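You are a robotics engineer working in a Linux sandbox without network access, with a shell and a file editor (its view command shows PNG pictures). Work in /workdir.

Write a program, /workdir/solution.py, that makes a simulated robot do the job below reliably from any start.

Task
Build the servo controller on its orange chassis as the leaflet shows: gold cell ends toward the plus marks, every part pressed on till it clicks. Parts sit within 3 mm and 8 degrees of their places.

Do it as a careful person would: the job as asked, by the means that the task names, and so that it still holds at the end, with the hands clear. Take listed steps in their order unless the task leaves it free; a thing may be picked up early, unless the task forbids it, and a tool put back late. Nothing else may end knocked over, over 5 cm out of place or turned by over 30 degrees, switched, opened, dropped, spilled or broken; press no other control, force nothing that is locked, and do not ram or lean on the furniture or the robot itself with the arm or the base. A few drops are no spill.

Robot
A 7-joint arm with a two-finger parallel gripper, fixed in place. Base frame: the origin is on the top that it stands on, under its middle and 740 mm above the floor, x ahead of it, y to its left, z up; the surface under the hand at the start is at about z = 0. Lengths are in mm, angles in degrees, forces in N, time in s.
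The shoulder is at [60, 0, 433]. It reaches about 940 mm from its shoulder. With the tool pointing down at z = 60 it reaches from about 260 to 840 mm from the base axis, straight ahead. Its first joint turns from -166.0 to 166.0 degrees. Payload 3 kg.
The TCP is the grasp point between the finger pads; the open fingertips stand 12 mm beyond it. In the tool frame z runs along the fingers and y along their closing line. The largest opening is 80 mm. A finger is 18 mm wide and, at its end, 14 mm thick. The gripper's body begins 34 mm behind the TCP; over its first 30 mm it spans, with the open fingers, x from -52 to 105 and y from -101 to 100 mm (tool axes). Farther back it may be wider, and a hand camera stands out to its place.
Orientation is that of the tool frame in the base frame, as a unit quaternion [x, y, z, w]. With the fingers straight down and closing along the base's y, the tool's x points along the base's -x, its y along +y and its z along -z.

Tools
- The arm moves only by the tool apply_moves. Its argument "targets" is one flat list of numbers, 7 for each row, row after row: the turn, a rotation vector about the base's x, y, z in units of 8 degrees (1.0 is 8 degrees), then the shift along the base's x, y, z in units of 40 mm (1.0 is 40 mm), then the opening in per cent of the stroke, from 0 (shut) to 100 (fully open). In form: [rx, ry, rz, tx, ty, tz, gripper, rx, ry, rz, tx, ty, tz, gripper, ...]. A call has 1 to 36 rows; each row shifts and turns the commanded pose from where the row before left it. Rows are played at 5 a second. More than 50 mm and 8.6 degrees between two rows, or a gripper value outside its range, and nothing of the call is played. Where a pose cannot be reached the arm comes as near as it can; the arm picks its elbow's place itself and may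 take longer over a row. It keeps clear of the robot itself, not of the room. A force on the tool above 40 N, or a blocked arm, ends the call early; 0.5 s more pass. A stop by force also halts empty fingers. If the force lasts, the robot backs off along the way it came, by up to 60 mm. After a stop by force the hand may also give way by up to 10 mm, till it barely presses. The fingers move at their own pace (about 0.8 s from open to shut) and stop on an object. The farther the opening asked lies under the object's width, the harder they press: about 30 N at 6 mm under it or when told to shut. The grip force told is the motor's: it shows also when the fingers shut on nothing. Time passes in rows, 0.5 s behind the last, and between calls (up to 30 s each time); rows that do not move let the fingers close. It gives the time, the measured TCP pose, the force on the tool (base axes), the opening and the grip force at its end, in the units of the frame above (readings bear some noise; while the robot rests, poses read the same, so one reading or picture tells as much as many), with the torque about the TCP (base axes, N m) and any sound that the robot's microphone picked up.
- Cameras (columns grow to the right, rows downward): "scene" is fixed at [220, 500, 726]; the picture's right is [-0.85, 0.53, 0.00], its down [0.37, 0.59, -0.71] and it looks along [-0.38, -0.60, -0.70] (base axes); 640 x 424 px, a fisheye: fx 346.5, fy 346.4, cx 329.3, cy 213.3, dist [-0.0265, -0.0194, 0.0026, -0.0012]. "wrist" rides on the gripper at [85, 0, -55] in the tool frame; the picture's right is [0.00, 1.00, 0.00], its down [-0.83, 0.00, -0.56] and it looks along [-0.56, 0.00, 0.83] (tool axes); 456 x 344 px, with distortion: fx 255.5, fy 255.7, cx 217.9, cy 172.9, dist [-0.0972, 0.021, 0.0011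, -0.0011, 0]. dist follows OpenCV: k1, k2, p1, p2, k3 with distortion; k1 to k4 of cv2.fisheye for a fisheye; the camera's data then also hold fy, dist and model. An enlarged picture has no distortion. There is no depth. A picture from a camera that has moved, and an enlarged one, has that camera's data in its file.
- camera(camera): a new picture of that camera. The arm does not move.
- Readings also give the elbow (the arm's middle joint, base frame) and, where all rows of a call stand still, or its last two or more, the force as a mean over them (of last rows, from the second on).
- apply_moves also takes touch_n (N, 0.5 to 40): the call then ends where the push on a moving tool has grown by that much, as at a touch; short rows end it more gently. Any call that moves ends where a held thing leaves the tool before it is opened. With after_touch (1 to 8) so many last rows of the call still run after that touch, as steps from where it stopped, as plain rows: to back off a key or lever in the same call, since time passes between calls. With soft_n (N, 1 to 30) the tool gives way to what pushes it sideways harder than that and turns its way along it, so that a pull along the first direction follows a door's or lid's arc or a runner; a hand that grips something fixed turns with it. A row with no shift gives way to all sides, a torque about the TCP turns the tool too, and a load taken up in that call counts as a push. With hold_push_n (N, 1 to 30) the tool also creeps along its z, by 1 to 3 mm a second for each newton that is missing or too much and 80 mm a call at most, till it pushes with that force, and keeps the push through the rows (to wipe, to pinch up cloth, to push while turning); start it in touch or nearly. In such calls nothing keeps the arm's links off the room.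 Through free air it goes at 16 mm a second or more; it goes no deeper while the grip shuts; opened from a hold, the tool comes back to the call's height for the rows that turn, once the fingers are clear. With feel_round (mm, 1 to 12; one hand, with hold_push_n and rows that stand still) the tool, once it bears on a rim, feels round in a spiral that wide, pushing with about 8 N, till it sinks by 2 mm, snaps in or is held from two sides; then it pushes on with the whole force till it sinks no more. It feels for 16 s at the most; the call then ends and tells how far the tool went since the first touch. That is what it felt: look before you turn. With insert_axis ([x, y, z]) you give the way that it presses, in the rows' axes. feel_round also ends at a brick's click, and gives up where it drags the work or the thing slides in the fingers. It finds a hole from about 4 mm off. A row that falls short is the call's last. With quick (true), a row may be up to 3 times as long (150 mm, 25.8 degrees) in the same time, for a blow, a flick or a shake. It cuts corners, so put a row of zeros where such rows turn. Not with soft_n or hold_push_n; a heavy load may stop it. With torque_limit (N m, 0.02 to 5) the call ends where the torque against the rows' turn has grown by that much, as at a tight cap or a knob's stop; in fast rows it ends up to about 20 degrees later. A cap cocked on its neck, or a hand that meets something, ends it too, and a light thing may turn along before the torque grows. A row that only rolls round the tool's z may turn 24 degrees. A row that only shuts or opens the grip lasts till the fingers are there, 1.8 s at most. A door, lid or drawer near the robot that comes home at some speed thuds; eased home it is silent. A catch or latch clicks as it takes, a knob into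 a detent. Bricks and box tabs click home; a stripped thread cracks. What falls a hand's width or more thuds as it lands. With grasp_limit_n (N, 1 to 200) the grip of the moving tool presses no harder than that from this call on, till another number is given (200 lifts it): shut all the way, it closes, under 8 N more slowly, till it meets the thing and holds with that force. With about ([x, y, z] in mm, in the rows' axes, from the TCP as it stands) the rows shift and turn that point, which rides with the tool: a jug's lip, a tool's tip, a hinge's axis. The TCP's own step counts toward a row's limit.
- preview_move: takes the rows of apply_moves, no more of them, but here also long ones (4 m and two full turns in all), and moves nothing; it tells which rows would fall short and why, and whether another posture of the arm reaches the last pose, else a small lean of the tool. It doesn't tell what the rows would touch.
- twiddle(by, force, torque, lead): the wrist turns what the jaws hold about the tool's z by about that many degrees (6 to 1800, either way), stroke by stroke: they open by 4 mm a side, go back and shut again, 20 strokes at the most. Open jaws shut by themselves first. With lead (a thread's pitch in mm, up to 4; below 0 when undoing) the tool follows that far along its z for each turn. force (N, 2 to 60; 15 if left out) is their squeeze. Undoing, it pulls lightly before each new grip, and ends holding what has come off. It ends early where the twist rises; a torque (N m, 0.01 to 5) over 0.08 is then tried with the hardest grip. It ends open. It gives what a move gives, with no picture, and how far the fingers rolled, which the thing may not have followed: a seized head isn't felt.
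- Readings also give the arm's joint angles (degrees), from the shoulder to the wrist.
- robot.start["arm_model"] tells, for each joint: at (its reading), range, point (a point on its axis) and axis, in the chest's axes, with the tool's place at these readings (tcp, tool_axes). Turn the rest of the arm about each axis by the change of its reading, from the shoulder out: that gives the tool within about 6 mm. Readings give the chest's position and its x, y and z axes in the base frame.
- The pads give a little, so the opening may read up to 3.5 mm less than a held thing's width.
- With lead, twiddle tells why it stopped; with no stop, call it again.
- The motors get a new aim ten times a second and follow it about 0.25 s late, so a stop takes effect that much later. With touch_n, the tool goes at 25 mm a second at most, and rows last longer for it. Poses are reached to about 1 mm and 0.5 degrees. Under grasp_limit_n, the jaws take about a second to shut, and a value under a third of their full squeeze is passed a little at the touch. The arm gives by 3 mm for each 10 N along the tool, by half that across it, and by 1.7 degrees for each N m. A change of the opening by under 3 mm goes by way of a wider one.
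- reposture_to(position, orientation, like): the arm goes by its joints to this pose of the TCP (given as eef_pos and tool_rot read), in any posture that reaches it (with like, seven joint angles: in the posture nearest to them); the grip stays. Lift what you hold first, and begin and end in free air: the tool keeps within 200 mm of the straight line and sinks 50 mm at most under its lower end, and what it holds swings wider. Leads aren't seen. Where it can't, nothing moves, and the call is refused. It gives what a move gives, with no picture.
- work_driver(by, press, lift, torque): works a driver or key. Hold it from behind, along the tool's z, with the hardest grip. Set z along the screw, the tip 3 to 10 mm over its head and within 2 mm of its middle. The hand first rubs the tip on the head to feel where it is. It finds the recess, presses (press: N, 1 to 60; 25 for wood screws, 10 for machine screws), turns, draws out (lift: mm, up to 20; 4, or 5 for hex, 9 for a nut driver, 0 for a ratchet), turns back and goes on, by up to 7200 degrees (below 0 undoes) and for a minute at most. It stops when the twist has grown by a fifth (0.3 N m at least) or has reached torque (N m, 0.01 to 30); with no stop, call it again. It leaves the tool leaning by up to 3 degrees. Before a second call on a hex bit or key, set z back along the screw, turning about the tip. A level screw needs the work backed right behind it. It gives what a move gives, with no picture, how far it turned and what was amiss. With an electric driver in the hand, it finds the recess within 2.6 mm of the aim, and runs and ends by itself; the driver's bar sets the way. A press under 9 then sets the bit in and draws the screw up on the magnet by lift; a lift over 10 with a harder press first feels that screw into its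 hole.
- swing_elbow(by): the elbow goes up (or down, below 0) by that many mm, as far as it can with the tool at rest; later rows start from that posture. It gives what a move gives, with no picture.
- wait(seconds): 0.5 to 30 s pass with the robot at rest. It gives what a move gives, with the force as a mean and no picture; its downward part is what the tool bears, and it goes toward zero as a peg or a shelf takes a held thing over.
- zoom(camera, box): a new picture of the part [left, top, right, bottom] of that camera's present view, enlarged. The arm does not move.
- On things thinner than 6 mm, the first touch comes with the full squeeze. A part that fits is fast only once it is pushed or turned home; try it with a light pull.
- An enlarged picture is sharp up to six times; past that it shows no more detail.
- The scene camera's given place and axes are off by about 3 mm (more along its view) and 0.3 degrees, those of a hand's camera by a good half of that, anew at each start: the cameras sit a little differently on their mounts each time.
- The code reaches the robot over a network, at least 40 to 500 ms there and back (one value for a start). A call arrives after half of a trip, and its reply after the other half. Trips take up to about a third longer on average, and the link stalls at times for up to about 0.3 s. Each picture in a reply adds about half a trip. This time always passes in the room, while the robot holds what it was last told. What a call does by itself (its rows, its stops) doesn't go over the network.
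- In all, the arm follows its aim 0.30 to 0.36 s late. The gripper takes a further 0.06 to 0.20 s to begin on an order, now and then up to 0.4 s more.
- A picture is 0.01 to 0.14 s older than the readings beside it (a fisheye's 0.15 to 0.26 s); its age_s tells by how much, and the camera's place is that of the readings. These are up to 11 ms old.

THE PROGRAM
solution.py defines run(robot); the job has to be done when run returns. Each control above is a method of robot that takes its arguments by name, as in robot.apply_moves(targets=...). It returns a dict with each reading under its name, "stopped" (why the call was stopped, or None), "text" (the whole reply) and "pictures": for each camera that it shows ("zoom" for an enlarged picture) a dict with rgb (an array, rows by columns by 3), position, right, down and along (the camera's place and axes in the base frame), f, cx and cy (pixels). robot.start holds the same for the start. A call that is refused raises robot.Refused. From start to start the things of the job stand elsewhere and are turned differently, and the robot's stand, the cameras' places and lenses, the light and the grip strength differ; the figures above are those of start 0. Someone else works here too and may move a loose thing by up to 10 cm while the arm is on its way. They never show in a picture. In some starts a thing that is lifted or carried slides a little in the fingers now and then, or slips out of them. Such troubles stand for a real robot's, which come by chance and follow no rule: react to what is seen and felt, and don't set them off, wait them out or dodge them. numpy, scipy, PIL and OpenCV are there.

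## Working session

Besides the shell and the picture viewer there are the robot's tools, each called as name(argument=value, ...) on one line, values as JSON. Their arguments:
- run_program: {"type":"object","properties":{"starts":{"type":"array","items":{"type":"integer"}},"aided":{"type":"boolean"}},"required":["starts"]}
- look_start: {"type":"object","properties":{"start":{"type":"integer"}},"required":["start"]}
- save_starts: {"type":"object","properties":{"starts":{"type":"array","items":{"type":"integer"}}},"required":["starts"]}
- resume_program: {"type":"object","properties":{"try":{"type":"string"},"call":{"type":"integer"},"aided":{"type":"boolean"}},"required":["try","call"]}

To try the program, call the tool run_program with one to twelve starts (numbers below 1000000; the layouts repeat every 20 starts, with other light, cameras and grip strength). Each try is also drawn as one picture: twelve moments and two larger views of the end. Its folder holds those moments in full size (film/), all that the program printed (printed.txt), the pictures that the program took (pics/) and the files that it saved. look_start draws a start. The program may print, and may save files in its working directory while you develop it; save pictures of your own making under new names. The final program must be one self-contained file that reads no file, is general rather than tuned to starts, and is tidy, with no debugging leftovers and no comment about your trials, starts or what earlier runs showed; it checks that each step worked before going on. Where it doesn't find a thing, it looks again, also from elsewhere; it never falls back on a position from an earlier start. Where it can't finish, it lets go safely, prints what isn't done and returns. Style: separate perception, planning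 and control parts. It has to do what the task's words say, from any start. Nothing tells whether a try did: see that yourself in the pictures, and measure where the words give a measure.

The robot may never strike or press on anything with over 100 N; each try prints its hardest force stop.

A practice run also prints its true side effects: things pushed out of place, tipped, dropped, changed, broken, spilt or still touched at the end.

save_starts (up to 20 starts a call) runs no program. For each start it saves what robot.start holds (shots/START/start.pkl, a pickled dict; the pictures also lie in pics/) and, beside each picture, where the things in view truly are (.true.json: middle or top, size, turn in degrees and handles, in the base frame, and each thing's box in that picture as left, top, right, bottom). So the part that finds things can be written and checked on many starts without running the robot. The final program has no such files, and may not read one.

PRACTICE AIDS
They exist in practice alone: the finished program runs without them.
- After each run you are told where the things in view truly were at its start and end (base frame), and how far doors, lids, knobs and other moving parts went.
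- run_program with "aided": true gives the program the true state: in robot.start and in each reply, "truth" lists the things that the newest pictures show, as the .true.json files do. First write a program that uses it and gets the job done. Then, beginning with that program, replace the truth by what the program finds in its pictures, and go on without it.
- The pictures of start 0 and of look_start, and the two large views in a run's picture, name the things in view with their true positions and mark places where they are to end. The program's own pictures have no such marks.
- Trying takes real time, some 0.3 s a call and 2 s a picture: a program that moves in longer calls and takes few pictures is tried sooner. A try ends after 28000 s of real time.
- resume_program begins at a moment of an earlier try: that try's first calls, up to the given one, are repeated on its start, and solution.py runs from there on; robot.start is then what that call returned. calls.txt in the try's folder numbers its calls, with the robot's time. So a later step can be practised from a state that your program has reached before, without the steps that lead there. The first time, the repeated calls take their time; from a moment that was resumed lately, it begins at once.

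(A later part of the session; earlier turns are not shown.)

```bash
cd /workdir; cat src/a_geometry.py src/b_shapes.py src/b_kit.py
```

```text
import itertools
import re
from dataclasses import dataclass, field

import cv2
import numpy as np
from scipy.ndimage import map_coordinates
from scipy.sparse.csgraph import dijkstra
from scipy.spatial.transform import Rotation

inv = np.linalg.inv
norm = np.linalg.norm
CUBE = np.array(list(itertools.product((1, -1), repeat=3)))


class Trouble(Exception):
    """A step did not work; the text says why."""


# ======================================================================================
# Geometry. Lengths are in mm, angles in degrees, poses are 4 x 4 matrices.
# ======================================================================================

def pose(p=(0, 0, 0), yaw=0.0, pitch=0.0, roll=0.0):
    T = np.eye(4)
    T[:3, :3] = Rotation.from_euler('ZYX', [yaw, pitch, roll], degrees=True).as_matrix()
    T[:3, 3] = p
    return T


def twist(step):
    """The pose made of a shift (step[:3]) and a rotation vector (step[3:])."""
    T = pose(step[:3])
    T[:3, :3] = Rotation.from_rotvec(step[3:], degrees=True).as_matrix()
    return T


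def downward(p, yaw=0.0, pitch=0.0, roll=0.0):
    """A tool pose that points down; at yaw 0 it closes along y, with the camera toward -x."""
    return pose(p, yaw, 180 + pitch, roll)


def shifted(T, x=0.0, y=0.0, z=0.0):
    return pose((x, y, z)) @ T


def carry(T, points):
    return np.asarray(points, float) @ T[:3, :3].T + T[:3, 3]


def heading(T):
    return float(np.degrees(np.arctan2(T[1, 0], T[0, 0])))


def turn_between(A, B):
    """The rotation vector, in base axes, that turns A into B."""
    return Rotation.from_matrix(B[:3, :3] @ A[:3, :3].T).as_rotvec(degrees=True)


def apart(A, B):
    return norm(A[:3, 3] - B[:3, 3])


def unit(v):
    return v / np.maximum(norm(v, axis=-1, keepdims=True), 1e-9)


def dot(a, b):
    return (a * b).sum(-1)


def disc(centre, radius):
    return [(centre[0] + radius * np.cos(a), centre[1] + radius * np.sin(a)) for a in np.radians(np.arange(0, 360, 30))]


class Boxes:
    """A set of oriented boxes: frames (n, 4, 4) and half sizes (n, 3)."""

    def __init__(self, frames=(), halves=()):
        self.frames = np.array(frames, float).reshape(-1, 4, 4)
        self.halves = np.array(halves, float).reshape(-1, 3)

    @classmethod
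    def spanning(cls, *spans):
        """Boxes along the axes, each given as (x0, x1, y0, y1, z0, z1)."""
        spans = np.array(spans, float).reshape(-1, 3, 2)
        return cls([pose(middle) for middle in spans.mean(2)], abs(np.diff(spans))[..., 0] / 2)

    def __add__(self, other):
        return Boxes([*self.frames, *other.frames], [*self.halves, *other.halves])

    def at(self, T):
        return Boxes(T @ self.frames, self.halves)

    def local(self, points):
        """Points (n, 3) in the frame of each box, (n, boxes, 3)."""
        axes = self.frames[:, :3, :3]
        origins = np.einsum('bi,bij->bj', self.frames[:, :3, 3], axes)
        return (points @ axes.transpose(1, 0, 2).reshape(3, -1)).reshape(len(points), len(axes), 3) - origins

    def distance(self, points, cap=150.0):
        """From points (..., 3) to the nearest box, up to the cap."""
        flat = np.reshape(points, (-1, 3))
        middles, spans = self.frames[:, :3, 3], dot(abs(self.frames[:, :3, :3]), self.halves[:, None]) + cap
        near = ((middles - spans < flat.max(0)) & (middles + spans > flat.min(0))).all(1)
        out = np.maximum(abs(Boxes(self.frames[near], self.halves[near]).local(flat)) - self.halves[near], 0)
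        return np.sqrt(np.einsum('nbi,nbi->nb', out, out).min(1, initial=cap ** 2)).reshape(np.shape(points)[:-1])

    def hide(self, points, eye, slack=0.0):
        """Whether a box, grown by the slack, lies between each point and the eye."""
        start = self.local(np.reshape(points, (-1, 3)))
        way = self.local(eye[None]) - start + 1e-9
        low, high = ((side * (self.halves + slack) - start) / way for side in (-1, 1))
        return (np.maximum(low, high).min(-1, initial=1) > np.minimum(low, high).max(-1, initial=0)).any(1)

    def gap(self, poses, other, cap=60.0):
        """For each pose of these boxes, their gap to the other boxes, by separating axes."""
        frames = np.reshape(poses, (-1, 1, 4, 4)) @ self.frames
        offsets = other.frames[:, :3, 3] - frames[:, :, None, :3, 3]
        out = abs(other.local(frames[..., :3, 3].reshape(-1, 3))).reshape(offsets.shape) - other.halves
        n, a, b = np.nonzero(norm(np.maximum(out, 0), axis=-1) < norm(self.halves, axis=1)[:, None] + cap)
        mine, theirs = frames[n, a, :3, :3], other.frames[b, :3, :3]
        rows, other_rows = mine.transpose(0, 2, 1), theirs.transpose(0, 2, 1)
        crossed = np.cross(rows[:, :, None], other_rows[:, None]).reshape(-1, 9, 3)
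        axes = np.concatenate([rows, other_rows, unit(crossed)], 1)
        apartness = (abs(dot(axes, offsets[n, a, b, None])) - dot(abs(axes @ mine), self.halves[a, None])
                     - dot(abs(axes @ theirs), other.halves[b, None]))
        apartness[norm(axes, axis=-1) < 0.5] = -1e4
        gaps = np.full(len(frames), float(cap))
        np.minimum.at(gaps, n, apartness.max(1, initial=-1e4))
        return gaps


# ======================================================================================
# What the kit looks like, and where the leaflet puts each part
# ======================================================================================

WOOD, ORANGE, RED, PURPLE, BLUE, GREEN, YELLOW, DARK, LIGHT, MUDDY = (1 << bit for bit in range(10))
GREY = DARK | LIGHT


@dataclass
class Solid:
    """A convex prism of one colour. The edges of a detail count only in the last passes of a fit."""
    outline: np.ndarray
    low: float
    high: float
    colour: int
    detail: bool = False
    frame: np.ndarray = field(default_factory=pose)

    @property
    def round(self):
        return len(self.outline) > 4

    def box(self):
        (x0, y0), (x1, y1) = self.outline.min(0), self.outline.max(0)
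        return Boxes.spanning((x0, x1, y0, y1, self.low, self.high)).at(self.frame)


def block(x, y, length, width, low, high, colour, detail=False, frame=pose()):
    corners = np.array([(-1, -1), (1, -1), (1, 1), (-1, 1)]) * (length / 2, width / 2) + (x, y)
    return Solid(corners, low, high, colour, detail, frame)


def rod(x, y, diameter, low, high, colour, detail=False, frame=pose()):
    angles = np.linspace(0, 2 * np.pi, 32, endpoint=False)
    return Solid(np.c_[np.cos(angles), np.sin(angles)] * diameter / 2 + (x, y), low, high, colour, detail, frame)


def socket(x, length, width, low, high, wall=2.0):
    return ([block(x + s * (length - wall) / 2, 0, wall, width, low, high, DARK, True) for s in (1, -1)]
            + [block(x, s * (width - wall) / 2, length - wall, wall, low, high, DARK, True) for s in (1, -1)])


class Shape:
    """Solids, sampled along their edges and over their faces, so that they can be matched to a picture.

    The colour gives the shape away; it looks the same after a turn by its period, or after any if that is 0.
    """

    def __init__(self, colour, period, spacing, solids):
        self.colour, self.period, self.solids = colour, period, solids
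        self.boxes = sum((solid.box() for solid in solids), Boxes())
        edges, faces, corners, planes, self.first_planes = [], [], [], [], []
        for index, solid in enumerate(solids):
            sides = len(solid.outline)
            low, high = (carry(solid.frame, np.c_[solid.outline, [z] * sides]) for z in (solid.low, solid.high))
            up, following = solid.frame[:3, 2], np.roll(np.arange(sides), -1)
            normals = unit(np.cross(low[following] - low, up))
            self.first_planes.append(len(planes))
            planes.extend(np.c_[[*normals, up, -up], [*dot(normals, low), up @ high[0], -up @ low[0]]])
            thin = solid.high - solid.low < 0.3
            for i, j in enumerate(following):
                lines = [(high[i], high[j], normals[i], up, False)]
                if not thin:
                    lines += [(low[i], low[j], normals[i], -up, False), (low[j], high[j], normals[i], normals[j], solid.round)]
                    if not solid.round or i % 4 == 0:
                        faces += [(*p, *normals[i], solid.colour) for p in
                                  self.over(low[i], low[j] - low[i], high[i] - low[i], 1.6 * spacing)]
                for a, b, first, second, smooth in lines:
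                    count = max(int(norm(b - a) / spacing), 1)
                    if smooth or not solid.round or i % max(int(spacing / norm(b - a)), 1) == 0:
                        edges += [(*(a + (b - a) * (k + 0.5) / count), *unit(b - a), *first, *second, smooth, solid.detail, index)
                                  for k in range(count)]
            for rim, normal in ((high, up), (low, -up)):
                a, b, d = rim[0], rim[sides // 4], rim[3 * sides // 4]
                faces += [(*p, *normal, solid.colour) for p in self.over(a, b - a, d - a, 1.6 * spacing)]
            corners += [*low, *high]
        self.edge_table, self.corners, self.planes = np.array(edges), np.array(corners), np.array(planes)
        self.face_table = np.random.default_rng(0).permutation(faces)
        self.middle = (self.corners.min(0) + self.corners.max(0)) / 2
        self.size = np.ptp(self.corners, axis=0)
        self.bounds = Boxes([pose(self.middle)], [self.size / 2])

    @staticmethod
    def over(corner, first, second, spacing):
        shares = [(np.arange(n) + 0.5) / n for n in (max(round(norm(side) / spacing), 1) for side in (first, second))]
        return [corner + a * first + b * second for a, b in itertools.product(*shares)]

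    def unhidden(self, points, eye):
        """Whether no solid lies between each point and the eye."""
        slope = unit(eye - points) @ self.planes[:, :3].T
        at = (self.planes[:, 3] - 0.03 - points @ self.planes[:, :3].T) / np.where(abs(slope) < 1e-9, 1e-9, slope)
        enters = np.maximum.reduceat(np.where(slope < 0, at, 0), self.first_planes, axis=1)
        leaves = np.minimum.reduceat(np.where(slope >= 0, at, 1e4), self.first_planes, axis=1)
        return ~(leaves > np.maximum(enters, 0)).any(1)

    def edges(self, eye, details=True):
        """Rows (point, direction, ...) of the edge samples that an eye in the shape's frame can see."""
        table = self.edge_table
        first, second = (dot(eye - table[:, :3], table[:, k:k + 3]) > 0 for k in (6, 9))
        table = table[np.where(table[:, 12] > 0, first ^ second, first | second) & (details | (table[:, 13] == 0))]
        return table[self.unhidden(table[:, :3], eye)]

    def faces(self, eye):
        """Points on the faces that the eye can see, their colours, and how squarely each is seen."""
        table = self.face_table[dot(unit(eye - self.face_table[:, :3]), self.face_table[:, 3:6]) > 0.15]
        table = table[self.unhidden(table[:, :3], eye)]
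        return table[:, :3], table[:, 6].astype(int), dot(unit(eye - table[:, :3]), table[:, 3:6])


PLATE_TOP, BOARD_TOP, HOOD_TOP, REST_TOP, FOOT = 23.0, 9.0, 40.0, 4.0, 6.0
BOARD_Y, SHAFT_X = 24.0, 67.0
HOLDER_X, HOLDER_Y, HOLDER_TOP, CELL_BED = 52.0, -32.0, 39.5, 26.5
PLUS_X, PLUS_Y = 26.0, -50.0
SOCKETS = {'display module': (-60, 25, 29), 'driver module': (-29, 20, 31), 'relay': (-3, 17.7, 21.8),
           'fuse': (19, 12.4, 21.8), 'terminal block': (41.3, 15.3, 24.3)}
ALONG_X = pose((0, 0, 9), pitch=90)


def holder(x):
    return ([block(x + s * 34.8, HOLDER_Y, 2.4, 20, PLATE_TOP, HOLDER_TOP, DARK, True) for s in (1, -1)]
            + [block(x + s * 22, HOLDER_Y + t * 11.1, 5.5, 2.5, PLATE_TOP, 36.4, DARK, True) for s in (1, -1) for t in (1, -1)]
            + [block(x, HOLDER_Y, 67, 12, PLATE_TOP, CELL_BED, DARK)])


CHASSIS = Shape(ORANGE, 360, 5, [
    block(0, -4, 236, 152, 0, 20, GREY), block(0, 0, 204, 124, 20, PLATE_TOP, ORANGE), *holder(-HOLDER_X), *holder(HOLDER_X),
    rod(0, HOLDER_Y, 17.5, PLATE_TOP, 28.3, DARK | ORANGE, True)])
BOARD = Shape(GREEN, 360, 4, [
    block(0, 0, 159.6, 55.6, 0, 8, GREY), block(0, 0, 158.8, 54.8, 8, BOARD_TOP, GREEN),
    block(SHAFT_X, 0, 12, 12, BOARD_TOP, 18, GREY), rod(SHAFT_X, 0, 6, 18, 51, GREY | WOOD | GREEN, True),
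    *[wall for x, length, width in SOCKETS.values() for wall in socket(x, length, width, BOARD_TOP, 14)]])
DISPLAY = Shape(DARK, 180, 2, [
    block(0, 0, 20, 24, 0, FOOT, DARK), block(0, 0, 26, 29.6, FOOT, 7.6, BLUE | DARK, True),
    block(0, 0, 25, 27.8, 7.6, 16.4, GREY | WOOD), block(0, 0, 22, 24, 16.6, 16.7, DARK)])
DRIVER = Shape(RED, 180, 2, [
    block(0, 0, 15, 26, 0, FOOT, DARK), block(0, 0, 20, 31.8, FOOT, 7.6, RED),
    *[block(0, s * 13.6, 10, 2.6, 7.6, 9.8, DARK, True) for s in (1, -1)], block(0, 0, 13.4, 22, 7.6, 20.8, GREY | WOOD)])
RELAY = Shape(BLUE, 180, 1.5, [block(0, 0, 13, 17, 0, FOOT, DARK), block(0, 0, 15, 19, FOOT, 21, BLUE)])
FUSE = Shape(YELLOW, 180, 1.5, [block(0, 0, 7.5, 17, 0, FOOT, DARK), block(0, 0, 9, 19.8, FOOT, 19, YELLOW)])
TERMINAL = Shape(GREEN, 180, 1.5, [
    block(0, 0, 10.6, 19.6, 0, FOOT, DARK), block(0, 0, 12.8, 21.8, FOOT, 19, GREEN),
    *[rod(0, y, 3.6, 19.2, 19.4, GREY | GREEN, True) for y in (-7.5, -2.5, 2.5, 7.5)]])
BUZZER = Shape(DARK, 0, 1.5, [
    rod(0, 0, 11.5, 0, FOOT, DARK), rod(0, 0, 15.9, FOOT, 17.8, DARK), rod(0, 0, 3, 18, 18.1, GREY, True)])
KNOB = Shape(DARK, 0, 1.5, [rod(0, 0, 17.9, 0, 15.6, DARK), rod(0, 0, 13.2, 16.7, 16.8, LIGHT | WOOD)])
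CELL = Shape(PURPLE, 360, 2, [
    rod(0, 0, 18, -31.8, 20.6, PURPLE, frame=ALONG_X), rod(0, 0, 18, 20.6, 31.6, YELLOW | ORANGE, frame=ALONG_X)])
HOOD = Shape(ORANGE, 360, 5, [
    block(0, 0, 204, 124, 0, HOOD_TOP, ORANGE), block(0, -4, 53, 14, HOOD_TOP, 58, ORANGE, True),
    block(-13, 25, 130, 38, HOOD_TOP, 40.1, ~0), block(0, -41.8, 76, 12.6, HOOD_TOP, 40.1, GREY),
    rod(SHAFT_X, BOARD_Y, 9.2, HOOD_TOP, 40.1, ~0, True)])
CELL_REST = Shape(GREY, 180, 4, [
    block(0, 0, 56, 84, 0, REST_TOP, GREY | PURPLE),
    *[block(x, y, 6, 2.5, REST_TOP, 13.5, GREY | PURPLE, True) for x in (-22, 22) for y in (-35, -13, 13, 35)]])

# The leaflet's frame lies in the middle of its front edge; the sheet leans back from there.
LEAFLET_WIDTH = 420.0
LEAFLET = Boxes.spanning((-216, 216, -5, 95, 0, 300)).at(pose(roll=-27))


@dataclass(eq=False)
class Part:
    """A part of the kit. It is held with the fingertips at tip, closing along its y axis turned by across.

    A part with a drop is let go that far above its seat, as no finger fits beside it there.
    """
    name: str
    shape: Shape
    seat: np.ndarray
    tip: tuple
    width: float
    across: float = 0.0
    drop: float = 0.0
    place: np.ndarray = None
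    last_seen: np.ndarray = None
    fitted: bool = False


def kit():
    """The parts, in the leaflet's order."""
    def module(name, shape, tip, width):
        return Part(name, shape, pose((SOCKETS[name][0], BOARD_Y, PLATE_TOP + BOARD_TOP + 1)), (0, 0, tip), width)

    return [Part('main board', BOARD, pose((0, BOARD_Y, PLATE_TOP)), (0, 0, 2), 56),
            module('display module', DISPLAY, 9, 28), module('driver module', DRIVER, 11, 22),
            module('relay', RELAY, 8, 19), module('fuse', FUSE, 8, 20), module('terminal block', TERMINAL, 8, 22),
            Part('buzzer', BUZZER, pose((0, HOLDER_Y, PLATE_TOP)), (0, 0, 12.5), 16, drop=5),
            Part('first cell', CELL, pose((-HOLDER_X, HOLDER_Y, CELL_BED + 1.5)), (0, 0, 8.5), 65, across=90, drop=6),
            Part('second cell', CELL, pose((HOLDER_X, HOLDER_Y, CELL_BED + 1.5)), (0, 0, 8.5), 65, across=90, drop=6),
            Part('hood', HOOD, pose((0, 0, PLATE_TOP)), (0, -4, 42.5), 14),
            Part('knob', KNOB, pose((SHAFT_X, BOARD_Y, 65)), (0, 0, 4), 18)]
```

```bash
cd /workdir; cat src/c_vision.py src/c_search.py
```

```text
# ======================================================================================
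# Perception: pictures, and matching shapes to them
# ======================================================================================

# Coloured classes as (direction, tolerance, least strength) in the plane of log(red / green), log(blue / green).
HUES = {ORANGE: (-42, 22, 0.62), RED: (-4, 19, 0.5), PURPLE: (58, 24, 0.3), BLUE: (132, 28, 0.3),
        GREEN: (-146, 30, 0.22), YELLOW: (-80, 16, 0.75)}
WOOD_CHROMA = np.array([0.19, -0.32])
LEVEL_MOVES, ALL_MOVES = (0, 1, 5), (0, 1, 2, 3, 4, 5)


def colour_classes(rgb):
    level = cv2.GaussianBlur(rgb.astype(np.float32), (0, 0), 0.6) + 6
    a, b = np.log(level[..., 0] / level[..., 1]), np.log(level[..., 2] / level[..., 1])
    strength, direction, value = np.hypot(a, b), np.degrees(np.arctan2(b, a)), level.max(-1)
    woodiness = (a * WOOD_CHROMA[0] + b * WOOD_CHROMA[1]) / (WOOD_CHROMA @ WOOD_CHROMA)
    wood = (woodiness > 0.58) & (woodiness < 1.8) & (abs(direction + 58) < 17)
    usual = np.median(value[wood]) if wood.mean() > 0.03 else 140.0
    classes = np.where(wood & (value > 0.3 * usual), WOOD, 0)
    for colour, (hue, tolerance, least) in HUES.items():
        classes |= colour * ((abs((direction - hue + 180) % 360 - 180) < tolerance) & (strength > least) & (value > 0.22 * usual))
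    neutral = strength < 0.24
    classes |= DARK * ((neutral & (value < 0.66 * usual)) | ((strength < 0.6) & (value < 0.36 * usual)))
    classes |= LIGHT * (neutral & (value > 0.56 * usual) & ~wood)
    return np.where(classes > 0, classes, MUDDY)


class View:
    """A picture of the hand's camera, with the camera's pose corrected by the error of its mount."""

    def __init__(self, picture, mount, tool=None, opening=80.0):
        self.rgb, self.tool = np.asarray(picture['rgb']), tool
        self.height, self.width = self.rgb.shape[:2]
        self.given = pose(picture['position'])
        self.given[:3, :3] = Rotation.from_matrix(np.c_[picture['right'], picture['down'], picture['along']]).as_matrix()
        self.camera = self.given @ mount
        self.focal = np.array([picture['f'], picture.get('fy', picture['f'])])
        self.centre = np.array([picture['cx'], picture['cy']])
        self.distortion = np.array(picture.get('dist', np.zeros(5)), float)
        self.classes = colour_classes(self.rgb)
        self.blurs = {}
        self.clear = np.ones((self.height, self.width), np.uint8)
        if tool is not None:
            self.mask(fingers(opening).at(tool), 1.0)

    def mask(self, boxes, slack):
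        """Leave out the pixels that these boxes cover."""
        for frame, half in zip(boxes.frames, boxes.halves):
            pixels = self.project(carry(frame, CUBE * (half + slack)))
            cv2.fillConvexPoly(self.clear, cv2.convexHull(np.clip(pixels, -2e4, 2e4).astype(np.int32)), 0)

    def distort(self, xy):
        k1, k2, p1, p2, k3 = self.distortion
        x, y, r2 = xy[..., 0], xy[..., 1], np.minimum(dot(xy, xy), 2.0)
        tangential = np.stack([2 * p1 * x * y + p2 * (r2 + 2 * x * x), p1 * (r2 + 2 * y * y) + 2 * p2 * x * y], -1)
        return xy * (1 + r2 * (k1 + r2 * (k2 + r2 * k3)))[..., None] + tangential

    def project(self, points, camera=None):
        local = carry(inv(self.camera if camera is None else camera), points)
        return self.distort(np.clip(local[..., :2] / np.maximum(local[..., 2:], 1.0), -30, 30)) * self.focal + self.centre

    def on_level(self, pixels, z):
        """Where the rays of these pixels meet the level z."""
        xy = seen = (np.asarray(pixels, float) - self.centre) / self.focal
        for _ in range(8):
            xy = xy + seen - self.distort(xy)
        rays = np.concatenate([xy, np.ones_like(xy[..., :1])], -1) @ self.camera[:3, :3].T
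        return self.camera[:3, 3] + rays * (z - self.camera[2, 3]) / np.minimum(rays[..., 2:], -0.05)

    def pixels_per_mm(self, point):
        return self.focal[0] / max(carry(inv(self.camera), point)[2], 1.0)

    def shows(self, pixels, border=1):
        inside = ((pixels >= border) & (pixels <= np.array([self.width, self.height]) - 1 - border)).all(-1)
        return inside & (self.lookup(self.clear, pixels) > 0)

    def lookup(self, image, pixels):
        return image[np.clip(np.rint(pixels[..., 1]), 0, self.height - 1).astype(int),
                     np.clip(np.rint(pixels[..., 0]), 0, self.width - 1).astype(int)]

    def profiles(self, pixels, blur):
        """The picture's colours at these pixels, blurred, on a scale that suits dark and bright places alike."""
        if blur not in self.blurs:
            self.blurs[blur] = cv2.GaussianBlur(np.sqrt(self.rgb.astype(np.float32) + 8), (0, 0), blur)
        at = [pixels[..., 1], pixels[..., 0]]
        return np.stack([map_coordinates(self.blurs[blur][..., k], at, order=1, mode='nearest') for k in range(3)], -1)

    def eye(self, T):
        return carry(inv(T), self.camera[:3, 3])


@dataclass
class EdgeMatch:
    """Edge samples of a shape, and the edges of one picture that were found across them."""
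    view: View
    rows: np.ndarray
    targets: np.ndarray
    normals: np.ndarray
    weights: np.ndarray

    def misses(self, T, camera=None):
        return dot(self.view.project(carry(T, self.rows[:, :3]), camera) - self.targets, self.normals)


def match_edges(view, shape, T, reach):
    """Look across each visible edge, up to reach mm either way, for the picture's sharpest change."""
    scale = view.pixels_per_mm(carry(T, shape.middle))
    rows = shape.edges(view.eye(T), details=reach < 1.7 and scale > 1.2)
    rows = rows[view.shows(view.project(carry(T, rows[:, :3])), 3)]
    pixels = view.project(carry(T, rows[:, :3]))
    normals = unit(view.project(carry(T, rows[:, :3] + rows[:, 3:6])) - pixels) @ [[0, 1], [-1, 0]]
    span = max(reach * scale, 2.0)
    step = max(span / 14, 0.5)
    offsets = np.arange(-np.ceil(span / step) - 1, np.ceil(span / step) + 1.5) * step
    blur = 0.7 if step < 0.9 else 1.5 if step < 2 else 3.0
    colours = view.profiles(pixels[:, None] + offsets[:, None] * normals[:, None], blur)
    change = norm(colours[:, 2:] - colours[:, :-2], axis=-1) / (2 * step) * max(blur, 1.0)
    peak = (change[:, 1:-1] >= change[:, 2:]) & (change[:, 1:-1] >= change[:, :-2])
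    merit = peak * np.minimum(change[:, 1:-1], 0.7 + 0.3 * change[:, 1:-1]) * np.exp(-(offsets[2:-2] / span) ** 2)
    best, each = merit.argmax(1) + 1, np.arange(len(rows))
    before, at, after = (change[each, best + k] for k in (-1, 0, 1))
    found = offsets[best + 1] + step * np.clip(0.5 * (after - before) / np.maximum(2 * at - before - after, 1e-6), -1, 1)
    weights = np.clip((at - 0.1) / 0.5, 0, 1) * (merit.max(1, initial=0) > 0)
    return EdgeMatch(view, rows, pixels + found[:, None] * normals, normals, weights)


def robust_solve(misses, weights, spread, stiffness):
    """The parameters that make misses(parameters) small, with outliers played down; stiffness holds them near 0."""
    x = np.zeros(len(stiffness))
    now = misses(x)
    slopes = np.stack([(misses(step) - now) / 0.01 for step in 0.01 * np.eye(len(x))], -1)
    for widen in (4, 2, 1.4, 1, 1, 1):
        w = weights / (1 + ((now + slopes @ x) / (spread * widen)) ** 2) ** 2
        x = -np.linalg.solve((slopes.T * w) @ slopes + np.diag(stiffness), (slopes.T * w) @ now)
    return x


def moved_by(T, shape, moves, amounts, axes):
    """T after small moves about the shape's middle; moves 0 to 2 shift along these axes, 3 to 5 turn round them."""
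    step, pivot = np.zeros(6), pose(carry(T, shape.middle))
    step[list(moves)], pivot[:3, :3] = amounts, axes
    return pivot @ twist(step) @ inv(pivot) @ T


def refine(shape, T, views, reaches, moves=LEVEL_MOVES, axes=np.eye(3)):
    """Move a shape until its edges lie on those of the pictures."""
    for reach in reaches:
        matches = [match_edges(view, shape, T, reach) for view in views]
        spread = np.concatenate([np.full(len(m.rows), max(0.3 * reach * m.view.pixels_per_mm(carry(T, shape.middle)), 0.7))
                                 for m in matches])
        amounts = robust_solve(lambda x: np.concatenate([m.misses(moved_by(T, shape, moves, x, axes)) for m in matches]),
                               np.concatenate([m.weights for m in matches]), spread, np.full(len(moves), 0.5))
        T = moved_by(T, shape, moves, amounts, axes)
    return T


def calibrate(shape, T, views, mount):
    """The error of the camera's mount and the pose of a fixed shape, from pictures of it taken from all round."""
    for reach in (4, 3, 1.6, 1.2, 0.8, 0.6):
        matches = [match_edges(view, shape, T, reach) for view in views]
        moves = (0, 1, 2, 5)

        def misses(x):
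            moved = moved_by(T, shape, moves, x[6:], np.eye(3))
            return np.concatenate([m.misses(moved, m.view.camera @ twist(x[:6])) for m in matches])

        x = robust_solve(misses, np.concatenate([m.weights for m in matches]), max(0.6 * reach, 0.6), np.full(10, 0.5))
        T, mount = moved_by(T, shape, moves, x[6:], np.eye(3)), mount @ twist(x[:6])
        for view in views:
            view.camera = view.given @ mount
    return T, mount


# ======================================================================================
# Perception: finding things
# ======================================================================================

SURE, LIKELY = 0.78, 0.6


def blobs(view, shape, colour=None):
    """The places where the picture has a patch, of the shape's colour or the given one, about as large as the shape."""
    patches = ((view.classes & (colour or shape.colour)) > 0) & (view.clear > 0)
    joint = max(int(min(shape.size) * view.focal[0] / view.camera[2, 3] / 2), 1) if shape is DRIVER else 1
    patches = cv2.morphologyEx(patches.astype(np.uint8), cv2.MORPH_CLOSE, np.ones((joint, joint)))
    _, _, stats, centres = cv2.connectedComponentsWithStats(patches)
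    spots = view.on_level(centres[1:], shape.middle[2])
    areas = stats[1:, cv2.CC_STAT_AREA] / np.array([view.pixels_per_mm(spot) ** 2 for spot in spots])
    shares = areas / np.prod(np.sort(shape.size)[1:])
    return spots[(shares > (0.04 if shape is DRIVER else 0.15)) & (shares < 4) & (stats[1:, cv2.CC_STAT_AREA] >= 5)]


def on_wood(view, shape, spot):
    """Whether the picture shows the bench's wood round a shape at this spot."""
    rings = np.array([disc(spot, shape.size.max() / 2 + gap) for gap in (14, 30)]).reshape(-1, 2)
    pixels = view.project(np.c_[rings, np.zeros(len(rings))])
    return ((view.lookup(view.classes, pixels) & WOOD) > 0)[view.shows(pixels)].sum() >= 7


def colour_match(view, shape, T, shifts=np.zeros((1, 3)), most=1000):
    """For each shift of T, from 0 to 1: the faces have their colours, and the shape's own colour ends at its outline."""
    points, colours, squareness = shape.faces(view.eye(T))
    centre = carry(T, shape.middle)
    weights, agreement = np.zeros(len(shifts)), np.zeros(len(shifts))
    for colour in np.unique(colours):
        group = np.nonzero(colours == colour)[0]
        weight, group = squareness[group].sum() ** 0.4, group[:most]
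        pixels = view.project(carry(T, points[group]) + shifts[:, None])
        shown = view.shows(pixels) * squareness[group] * weight / squareness[group].sum()
        weights += shown.sum(1)
        agreement += (shown * ((view.lookup(view.classes, pixels) & colour) > 0)).sum(1)
    around = outline(view, shape, T, 2 + 0.02 * shape.size.max() * view.pixels_per_mm(centre))
    around = around + (view.project(centre + shifts) - view.project(centre))[:, None]
    shown = view.shows(around)
    spill = (shown & ((view.lookup(view.classes, around) & shape.colour) > 0)).sum(1) / np.maximum(shown.sum(1), 1)
    in_sight = view.shows(view.project(carry(T, points[:30]) + shifts[:, None])).mean(1)
    return agreement / np.maximum(weights, 1e-6) * (1 - 0.6 * spill) * np.minimum(2 * in_sight, 1)


def outline(view, shape, T, gap):
    """Pixels all round the shape's picture, gap pixels outside it."""
    hull = cv2.convexHull(view.project(carry(T, shape.corners)).astype(np.float32))[:, 0]
    sides = np.roll(hull, -1, 0) - hull
    ends = np.cumsum(norm(sides, axis=1))
    along = (np.arange(40) + 0.5) / 40 * ends[-1]
    side = np.searchsorted(ends, along)
    way = unit(sides[side])
    return hull[side] + sides[side] - way * (ends[side] - along)[:, None] + gap * way @ [[0, -1], [1, 0]]


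def edge_match(view, shape, T):
    """The share of the shape's edges that the picture shows in their place."""
    match = match_edges(view, shape, T, 1.5)
    tolerance = max(0.45 * view.pixels_per_mm(carry(T, shape.middle)), 0.8)
    return float((np.minimum(2 * match.weights, 1) * np.exp(-(match.misses(T) / tolerance) ** 4)).sum() / max(len(match.rows), 20))


def likeness(view, shape, T):
    """From 0 to 1, how well the picture shows the shape at T."""
    return float(np.sqrt(colour_match(view, shape, T)[0] * edge_match(view, shape, T)))


def best_shifts(view, shape, T, yaws, step, count):
    """For each turn of T about the upright, the shift on a grid that suits the colours best, as (score, pose); best first."""
    shifts = step * np.array([(x, y, 0) for x in range(-count, count + 1) for y in range(-count, count + 1)])
    shifts = shifts[norm(shifts, axis=1).argsort()]
    guesses = []
    for yaw in yaws:
        turned = moved_by(T, shape, (5,), (yaw,), np.eye(3))
        scores = colour_match(view, shape, turned, shifts, 40 if count > 3 else 200)
        guesses.append((scores.max(), shifted(turned, *shifts[scores.argmax()])))
    return sorted(guesses, key=lambda guess: -guess[0])


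def locate(view, shape, spot, rests=(pose(),)):
    """The likeness and the pose of the shape's best fit near a spot, resting in one of the given ways."""
    step, guesses = shape.size.max() / 16, []
    for rest in rests:
        period = shape.period if abs(rest[2, 2]) > 0.9 else 360
        T = shifted(rest, *(spot - carry(rest, shape.middle))[:2])
        guesses += best_shifts(view, shape, T, np.arange(0, max(period, 1), 12), step, 4)
    guesses.sort(key=lambda guess: -guess[0])
    tried, best = [], (0.0, None)
    for score, T in guesses:
        if len(tried) == 3 + len(rests) or score < max(0.75 * guesses[0][0], 0.3):
            break
        if all(norm(turn_between(T, other)) > 30 for other in tried):
            tried.append(T)
            for finer in (2, 5):
                T = best_shifts(view, shape, T, np.array([0, -6, 6, -12, 12]) / finer, step / finer, 2)[0][1]
            T = refine(shape, T, [view], (3, 2, 1.5, 1.2, 0.8, 0.6))
            best = max(best, (likeness(view, shape, T), T), key=lambda fit: fit[0])
    return best


@dataclass(eq=False)
class Sighting:
    score: float
    shape: Shape
    place: np.ndarray

    def clashes(self, other):
        """Whether both cannot be true, as one lies within the other. A cell may lie on its rest."""
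        return ({self.shape, other.shape} != {CELL, CELL_REST} and apart(self.place, other.place) < 250
                and self.shape.bounds.gap(self.place, other.shape.bounds.at(other.place))[0] < -5)


class Search:
    """Collects, picture by picture, sightings of some parts among things that are known."""

    def __init__(self, parts, known):
        self.parts, self.known, self.sightings, self.tried = parts, known, [], []

    def leads(self, view):
        """(shape, spot) for each patch of a wide picture that deserves a closer look."""
        for shape in sorted({part.shape for part in self.parts}, key=lambda shape: -shape.size.prod()):
            for spot in [*blobs(view, shape), *blobs(view, shape, ~WOOD)]:
                sure = [s for s in self.sightings if s.score > (LIKELY if s.shape.size.max() > 100 else SURE)]
                taken = sum((s.shape.bounds.at(s.place) for s in sure if {s.shape, shape} != {CELL, CELL_REST}), self.known)
                if (sum(s.shape is shape and s.score > SURE for s in sure) < sum(part.shape is shape for part in self.parts)
                        and norm(spot - SHOULDER) < 950 and on_wood(view, shape, spot)
                        and not taken.hide(spot, view.camera[:3, 3], -2)[0]
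                        and not any(tried is shape and norm(spot - at) < 0.4 * shape.size.max() and (seen is view or score < 0.4)
                                    for tried, at, seen, score in self.tried)):
                    self.tried.append([shape, spot, view, 0.0])
                    yield shape, spot

    def judge(self, view, shape, spot):
        """Follow up the last lead in an enlarged picture."""
        patches = [at for at in blobs(view, shape) if norm(at - spot) < 0.7 * shape.size.max()]
        score, place = locate(view, shape, np.mean(patches, axis=0)) if patches else (0.0, None)
        self.tried[-1][3] = score
        if score > 0.4:
            new = Sighting(score, shape, place)
            if not any(old.score >= score and old.clashes(new) for old in self.sightings):
                self.sightings = [old for old in self.sightings if not old.clashes(new)] + [new]

    def best(self, least):
        """Pairs of a part and the best sighting of its shape that scores at least this much."""
        left = sorted((s for s in self.sightings if s.score >= least), key=lambda sighting: -sighting.score)
        for part in self.parts:
            sighting = next((s for s in left if s.shape is part.shape), None)
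            if sighting is not None:
                left.remove(sighting)
                yield part, sighting


def plus_end(views, chassis, holder_x):
    """1 or -1: the way along the chassis's x in which the white plus mark lies from the middle of a cell holder."""
    patch = np.array([(x, y, PLATE_TOP) for x in range(-5, 6) for y in range(-4, 5)])
    paleness = {1: [], -1: []}
    for view, end in itertools.product(views, paleness):
        pixels = view.project(carry(chassis, patch + (holder_x + end * PLUS_X, PLUS_Y, 0)))
        if view.shows(pixels).all():
            green = view.lookup(view.rgb[..., 1], pixels)
            paleness[end].append(np.percentile(green, 92) - np.percentile(green, 45))
    log('plus', {k: np.round(v) for k, v in paleness.items()})  # DEV
    return max(paleness, key=lambda end: np.median(paleness[end] or 0))
```

```bash
cd /workdir; cat src/c_world.py src/d_arm.py
```

```text
GRID_STEP = 6.0
GRID = np.stack(np.meshgrid(np.arange(-700, 1200, GRID_STEP), np.arange(-1000, 1000, GRID_STEP), 0.0), -1)[:, :, 0]
OWN_BODY = Boxes.spanning((-202, 147, -133, 217, 69, 100), (-112, 112, -112, 112, 0, 70), (-30, 140, -100, 100, 100, 500))


class Bench:
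    """What is known of the work place: the chassis, the parts, the leaflet, the walls and whatever else stands there."""

    def __init__(self, hand_at, scene_camera):
        self.parts, self.chassis, self.views = kit(), None, []
        self.sure_room = disc((60, 0), 330) + disc(hand_at, 160)
        self.scene_camera = Boxes([pose(scene_camera)], [(60, 60, 60)])
        self.leaflet = self.cell_rest = self.walls = self.strangers = self.vacated = Boxes()
        self.wood = np.zeros(GRID.shape[:2], bool)

    def assembly(self, fine=False):
        """The chassis and the parts fitted to it."""
        if self.chassis is None:
            return Boxes()
        fitted = [(p.shape.boxes if fine else p.shape.bounds).at(p.place) for p in self.parts if p.fitted]
        return sum(fitted, (CHASSIS.boxes if fine else CHASSIS.bounds).at(self.chassis))

    def loose(self, but=None):
        return sum((p.shape.bounds.at(p.place) for p in self.parts if not p.fitted and p.place is not None and p is not but), Boxes())

    def fixtures(self, fine=False):
        """All that stays where it is."""
        return self.walls + self.scene_camera + self.leaflet + self.cell_rest + self.strangers + self.assembly(fine)

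    def room(self, but=None, fine=False):
        """All that the arm must keep off, but for one part."""
        return self.fixtures(fine) + self.loose(but)

    def settled(self, shape, T):
        """T, moved onto the bench or the cell rest if the shape's lowest point is that near it."""
        lowest, levels = carry(T, shape.corners)[:, 2].min(), [self.chassis[2, 3]]
        if self.cell_rest.distance(carry(T, shape.middle)) < 10:
            levels = [self.chassis[2, 3] + REST_TOP]
        return next((shifted(T, z=level - lowest) for level in levels if abs(level - lowest) < 4.5), T)

    def note(self, part, T):
        """The part lies at T now; None if it isn't known where."""
        if part.place is not None:
            self.vacated += part.shape.bounds.at(part.place)
            part.last_seen = part.place[:3, 3]
        part.place = T

    def map_out(self):
        """Wall in the wood that was seen, and put boxes round the things on it that are not known."""
        known = OWN_BODY + self.leaflet + self.cell_rest + self.assembly() + self.loose() + self.vacated
        wood, strange = np.zeros((2, *GRID.shape[:2]), bool)
        for view in self.views:
            pixels = view.project(GRID)
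            shown, wooden = view.shows(pixels), (view.lookup(view.classes, pixels) & WOOD) > 0
            wood |= shown & wooden
            strange[shown & ~wooden] |= ~known.hide(GRID[shown & ~wooden], view.camera[:3, 3], 7)
        _, patches = cv2.connectedComponents(cv2.morphologyEx(wood.astype(np.uint8), cv2.MORPH_OPEN, np.ones((3, 3))))
        in_reach = np.bincount(patches[norm(GRID - (60, 0, 0), axis=-1) < 560])
        self.wood = np.isin(patches, [label for label in np.nonzero(in_reach > 150)[0] if label > 0])
        rim = cv2.convexHull(np.array([*GRID[self.wood][:, :2], *self.sure_room], np.float32))
        rim = cv2.approxPolyDP(rim, 12, True)[:, 0].astype(float)
        self.walls = Boxes()
        for a, b in zip(rim, np.roll(rim, -1, 0)):
            along = pose((*a, 0), np.degrees(np.arctan2(*(b - a)[::-1])))
            self.walls += Boxes.spanning((-100, norm(b - a) + 100, -400, 0, -100, 1500)).at(along)
        strange &= ~wood & (self.walls.distance(GRID, 30) > 15) & (norm(GRID - (60, 0, 0), axis=-1) < 900)
        self.strangers = self.boxes_round(cv2.morphologyEx(strange.astype(np.uint8), cv2.MORPH_OPEN, np.ones((2, 2))))

    def boxes_round(self, cells):
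        """Boxes over these cells of the grid, as high as no wood was seen through them."""
        _, labels = cv2.connectedComponents(cells)
        points, boxes = GRID[cells > 0], Boxes()
        heights = np.full(len(points), 280.0)
        for z, view in itertools.product(range(15, 280, 15), self.views):
            pixels = view.project(points + (0, 0, z))
            through = view.shows(pixels) & ((view.lookup(view.classes, pixels) & WOOD) > 0)
            heights[through] = np.minimum(heights[through], z)
        _, groups = np.unique(np.c_[labels[cells > 0], points[:, :2] // 100], axis=0, return_inverse=True)
        for group in np.unique(groups):
            (x, y), (length, width), yaw = cv2.minAreaRect(points[groups == group, :2].astype(np.float32))
            height = np.percentile(heights[groups == group], 90)
            boxes += Boxes([pose((x, y, height / 2), yaw)], [(length / 2 + 4, width / 2 + 4, height / 2)])
        return boxes

    def find_leaflet(self):
        """Look behind the chassis for the leaflet's front edge: wood before it and at both ends, and none behind."""
        along = np.linspace(-0.48, 0.48, 15) * LEAFLET_WIDTH
        wooden = [(x, -9) for x in along] + [(s * (LEAFLET_WIDTH / 2 + 12), y) for s in (1, -1) for y in (-9, 3, 9)]
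        paper = [(x, y) for x in along for y in (9, 40)]
        probes, wanted = np.array(wooden + paper), np.arange(len(wooden + paper)) < len(wooden)
        spots = np.array(list(itertools.product(range(-200, 200, 5), range(110, 400, 3))))
        yaws, scores = np.arange(-25, 25.1, 1.5), []
        for yaw in yaws:
            points = (spots[:, None] + probes @ pose(yaw=yaw)[:2, :2].T) @ self.chassis[:2, :2].T + self.chassis[:2, 3]
            cells = np.clip(np.rint((points - GRID[0, 0, :2]) / GRID_STEP).astype(int), 0, np.array(self.wood.shape[::-1]) - 1)
            right = self.wood[cells[..., 1], cells[..., 0]] == wanted
            scores.append((right[:, wanted].mean(1) + right[:, ~wanted].mean(1)) / 2)
        turn, spot = np.nonzero(np.array(scores) > max(np.max(scores) - 0.012, 0.8))
        if len(turn):
            self.leaflet = LEAFLET.at(self.chassis @ pose((*np.median(spots[spot], axis=0), 0), np.median(yaws[turn])))


# ======================================================================================
# Planning: the arm's kinematics and its clearance
# ======================================================================================

SHOULDER = np.array([60.0, 0.0, 433.0])
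LIMITS = np.array([[-164, 164], [-99, 99], [-164, 164], [6, 174], [-164, 164], [-33, 179], [-209, 119]], float)
JOINT_SIGN = np.array([1, 1, 1, -1, 1, -1, 1])
JOINT_ZERO = np.array([0, 0, 0, 0, 0, 180, 45])
JOINT_WEIGHT = np.array([1.0, 1.0, 0.7, 1.0, 0.8, 0.8, 0.45])
UPPER_ARM, FOREARM, ELBOW_OFFSET, WRIST_OFFSET = 316.0, 384.0, 82.5, 88.0
LINKS = [(0, 0, 0), (0, 0, -90), (0, UPPER_ARM, 90), (ELBOW_OFFSET, 0, 90), (-ELBOW_OFFSET, FOREARM, -90),
         (0, 0, 90), (WRIST_OFFSET, 0, 90)]
FLANGE_TO_TOOL = pose((0, 0, 207), 135)
TOOL_TO_CAMERA = pose((85, 0, -55), 0, -34.4) @ pose(yaw=90)

# Balls that cover the links, as (link, x, y, z, radius); the first ones make up the trunk.
TRUNK_BALLS = [(0, 0, 0, -290, 74), (0, 0, 0, -230, 62), (0, 0, 0, -170, 57), (0, 0, -20, -110, 58),
               (0, 0, -50, -55, 60), (0, 0, -72, 0, 60), (0, 0, 0, 0, 58), (1, 0, 0, 72, 60),
               (1, 0, -55, 50, 60), (1, 0, -110, 20, 58)]
ELBOW_BALLS = [(1, 0, -170, 0, 57), (2, 0, 0, -100, 57), (2, 40, 25, -45, 57), (2, 82, 55, 0, 57),
               (3, 0, 0, 55, 57), (3, -40, 45, 25, 57), (3, -82, 100, 0, 57), (4, 0, 0, -230, 57),
               (4, 0, 35, -185, 45), (4, 0, 75, -140, 35)]
WRIST_BALLS = [(4, 0, 85, -95, 32), (4, 0, 88, -50, 38), (4, 0, 85, 0, 52), (5, 0, 0, 10, 54), (5, 45, 5, 5, 46),
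               (5, 88, 35, 0, 49), (5, 88, -10, 0, 46), (6, 0, 0, 75, 47), (6, 45, 45, 82, 34)]
BALLS = np.array(TRUNK_BALLS + ELBOW_BALLS + WRIST_BALLS, float)
TRUNK, OUTER, WRIST = slice(len(TRUNK_BALLS)), slice(len(TRUNK_BALLS), None), slice(-len(WRIST_BALLS), None)
PEDESTAL = Boxes.spanning((-202, 147, -133, 217, 69, 100), (-112, 112, -75, 75, 0, 70), (-75, 75, -112, 112, 0, 70),
                          (-100, 70, -100, 100, 100, 200), (-200, -115, 125, 210, 100, 1400))
BENCH = Boxes.spanning((-2000, 2000, -2000, 2000, -100, 0))
HAND_BODY = Boxes.spanning((-23, 23, -102, 102, -62, -34), (-31, 31, -102, 102, -112, -62), (-53, -28, -18, 18, -82, -44),
                           (76, 112, -18, 18, -84, -48), (28, 85, -8, 8, -98, -66))
FINGERTIP = 12.0


def fingers(opening, shut_to=None):
    """The room that the fingers take, at one opening or on their way between two."""
    outer, inner = opening / 2, (opening if shut_to is None else shut_to) / 2
    return Boxes.spanning(*[span for s in (1, -1) for span in (
        (-9, 9, s * inner, s * (outer + 14), -9, FINGERTIP), (-11, 11, s * (inner + 8), s * (outer + 26), -34, -9))])


def link_frames(q):
    """The frames of the seven links and of the tool, (n, 8, 4, 4), for joint readings (n, 7)."""
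    angles = np.radians(np.atleast_2d(q) * JOINT_SIGN + JOINT_ZERO)
    T, frames = pose(SHOULDER), []
    for (a, d, tilt), c, s in zip(LINKS, np.cos(angles).T, np.sin(angles).T):
        turn = np.tile(np.eye(4), (len(angles), 1, 1))
        turn[:, 0, 0], turn[:, 0, 1], turn[:, 1, 0], turn[:, 1, 1], turn[:, 2, 3] = c, -s, s, c, d
        T = T @ pose((a, 0, 0), roll=tilt) @ turn
        frames.append(T)
    return np.stack(frames + [T @ FLANGE_TO_TOOL], 1)


def postures_for(T, step=3.0):
    """The joint readings within the limits that put the tool at T, sampled along the last joint."""
    flange = T @ inv(FLANGE_TO_TOOL)
    t7 = np.radians(np.arange(*LIMITS[6], step) + JOINT_ZERO[6])
    x6, y6 = np.outer(np.cos(t7), flange[:3, 0]) - np.outer(np.sin(t7), flange[:3, 1]), -flange[:3, 2]
    y5 = np.cross(y6, x6)
    v = flange[:3, 3] - WRIST_OFFSET * x6 - SHOULDER
    k_cos, k_sin = FOREARM * UPPER_ARM - ELBOW_OFFSET ** 2, ELBOW_OFFSET * (FOREARM + UPPER_ARM)
    stretch = (dot(v, v) - UPPER_ARM ** 2 - FOREARM ** 2 - 2 * ELBOW_OFFSET ** 2) / (2 * np.hypot(k_cos, k_sin))
    found = []
    with np.errstate(invalid='ignore'):
        t4 = -np.arccos(stretch) - np.arctan2(k_sin, k_cos)
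        c4, s4 = np.cos(t4)[:, None], np.sin(t4)[:, None]
        across = UPPER_ARM * s4 + ELBOW_OFFSET * (c4 - 1)
        along = UPPER_ARM * c4 - ELBOW_OFFSET * s4 + FOREARM
        for wrist, side in itertools.product((1, -1), repeat=2):
            t6 = np.arctan2(dot(v, x6), v @ y6) + wrist * np.arccos(along[:, 0] / np.hypot(dot(v, x6), v @ y6))
            c6, s6 = np.cos(t6)[:, None], np.sin(t6)[:, None]
            z5, x5 = s6 * x6 + c6 * y6, c6 * x6 - s6 * y6
            x4 = (v - along * z5) / across
            t5 = np.arctan2(-dot(x4, y5), dot(x4, x5))
            x3, z3 = c4 * x4 - s4 * z5, s4 * x4 + c4 * z5
            t1, t2 = np.arctan2(side * z3[:, 1], side * z3[:, 0]), side * np.arccos(z3[:, 2])
            x2 = np.c_[np.cos(t1) * np.cos(t2), np.sin(t1) * np.cos(t2), -np.sin(t2)]
            t3 = np.arctan2(x3[:, 1] * np.cos(t1) - x3[:, 0] * np.sin(t1), dot(x3, x2))
            found.append((np.degrees(np.c_[t1, t2, t3, t4, t5, t6, t7]) - JOINT_ZERO) * JOINT_SIGN)
        q = (np.concatenate(found) - LIMITS.mean(1) + 180) % 360 - 180 + LIMITS.mean(1)
        return q[limit_margin(q) > 0]


def limit_margin(q):
    return np.minimum(q - LIMITS[:, 0], LIMITS[:, 1] - q).min(-1)


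def joint_distance(a, b):
    return norm((a - b) * JOINT_WEIGHT, axis=-1)


def comfort(q, hand, room):
    """How well each posture keeps the links clear: under 0 it is ruled out, 1 is ample."""
    frames = link_frames(q)
    on_link = frames[:, BALLS[:, 0].astype(int)]
    centres, radii = np.einsum('nbij,bj->nbi', on_link[..., :3, :3], BALLS[:, 1:4]) + on_link[..., :3, 3], BALLS[:, 4]
    wrist_to_trunk = norm(centres[:, WRIST, None] - centres[:, None, TRUNK], axis=-1) - radii[WRIST, None] - radii[TRUNK]
    trunk_in_tool = np.einsum('nbi,nij->nbj', centres[:, TRUNK] - frames[:, None, 7, :3, 3], frames[:, 7, :3, :3])
    to_itself = np.minimum(wrist_to_trunk.min((1, 2)), (hand.distance(trunk_in_tool) - radii[TRUNK]).min(1))
    to_room = ((room + PEDESTAL + BENCH).distance(centres[:, OUTER]) - radii[OUTER]).min(1)
    elbow_height = frames[:, 3, 2, 3] - SHOULDER[2]
    return np.min([(limit_margin(q) - 1.5) / 12, (to_itself - 14) / 25, (to_room - 15) / 40,
                   (elbow_height + 60) / 150, np.ones(len(frames))], axis=0)


def stroke_postures(poses, hand, room):
    """Postures at the first pose from which the arm runs smoothly through the others, and their comfort."""
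    first = q = postures_for(poses[0])
    if not len(q):
        return q, np.zeros(0)
    ease = comfort(q, hand, room)
    for T in poses[1:]:
        onward = postures_for(T)
        if not len(onward) or ease.max() <= 0:
            return first[:0], ease[:0]
        steps = norm(q[:, None] - onward, axis=-1)
        q = onward[steps.argmin(1)]
        ease = np.where(steps.min(1) < 30, np.minimum(ease, comfort(onward, hand, room)[steps.argmin(1)]), -1)
    return first[ease > 0], ease[ease > 0]


def way_is_clear(a, b, hand, room, margin):
    """Whether the straight way in joint space is clear; near its ends the hand may be as close as it is there."""
    q = np.linspace(a, b, int(abs(a - b).max() / 2.5) + 3)
    tools = link_frames(q)[:, 7]
    for things, wanted in ((room + BENCH, margin), (PEDESTAL, 16)):
        gaps = hand.gap(tools, things)
        if (gaps < min(wanted, gaps[0] - 2, gaps[-1] - 2)).any():
            return False
    ease = comfort(q, hand, room)
    return bool((ease >= min(0, ease[0] - 0.05, ease[-1] - 0.05)).all())


def plan_way(start, goal, hand, room, margin=22.0):
    """Postures that lead from start to goal on clear straight ways in joint space, or None."""
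    if way_is_clear(start, goal, hand, room, margin):
        return [goal]
    nodes = np.vstack([start, goal, waypoints(start, goal, hand, room, margin)])
    heights = link_frames(nodes)[:, 7, 2, 3]
    cost = joint_distance(nodes[:, None], nodes) + 25 + 0.1 * (heights[:, None] + heights)
    cost[0, 1] = 0
    checked = set()
    for _ in range(250):
        length, before = dijkstra(cost, indices=0, return_predecessors=True)
        if not np.isfinite(length[1]):
            break
        path = [1]
        while path[0] != 0:
            path.insert(0, int(before[path[0]]))
        for i, j in zip(path, path[1:]):
            if (i, j) not in checked and not way_is_clear(nodes[i], nodes[j], hand, room, margin):
                cost[i, j] = cost[j, i] = 0
                break
            checked.add((i, j))
        else:
            return list(nodes[path[1:]])
    return None


def waypoints(start, goal, hand, room, margin):
    """Clear postures, tool down, above and between two postures."""
    random = np.random.default_rng(0)
    tools = link_frames(np.array([start, goal]))[:, 7]
    spots = tools[:, :3, 3] - [*SHOULDER[:2], 0]
    polar = np.c_[norm(spots[:, :2], axis=1), np.arctan2(spots[:, 1], spots[:, 0]), spots[:, 2]]
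    nodes = []
    for share in np.tile([0, 0.25, 0.5, 0.75, 1], 18):
        radius, bearing, height = (1 - share) * polar[0] + share * polar[1]
        radius += random.uniform(0, 1) * (random.uniform(250, 420) - radius)
        between = (1 - share) * start + share * goal
        yaw = heading(link_frames(between)[0, 7]) + 180 + random.normal(0, 25)
        T = downward((SHOULDER[0] + radius * np.cos(bearing), radius * np.sin(bearing),
                      max(height, 110) + random.exponential(50)), yaw)
        q = postures_for(T, 9)
        if len(q) and hand.gap(T, room + BENCH + PEDESTAL)[0] > margin + 5:
            q = q[comfort(q, hand, room) > 0.15]
            nodes += [q[joint_distance(q, near).argmin()] for near in (between, start, goal) if len(q)]
    return np.unique(np.reshape(nodes, (-1, 7)), axis=0)
```

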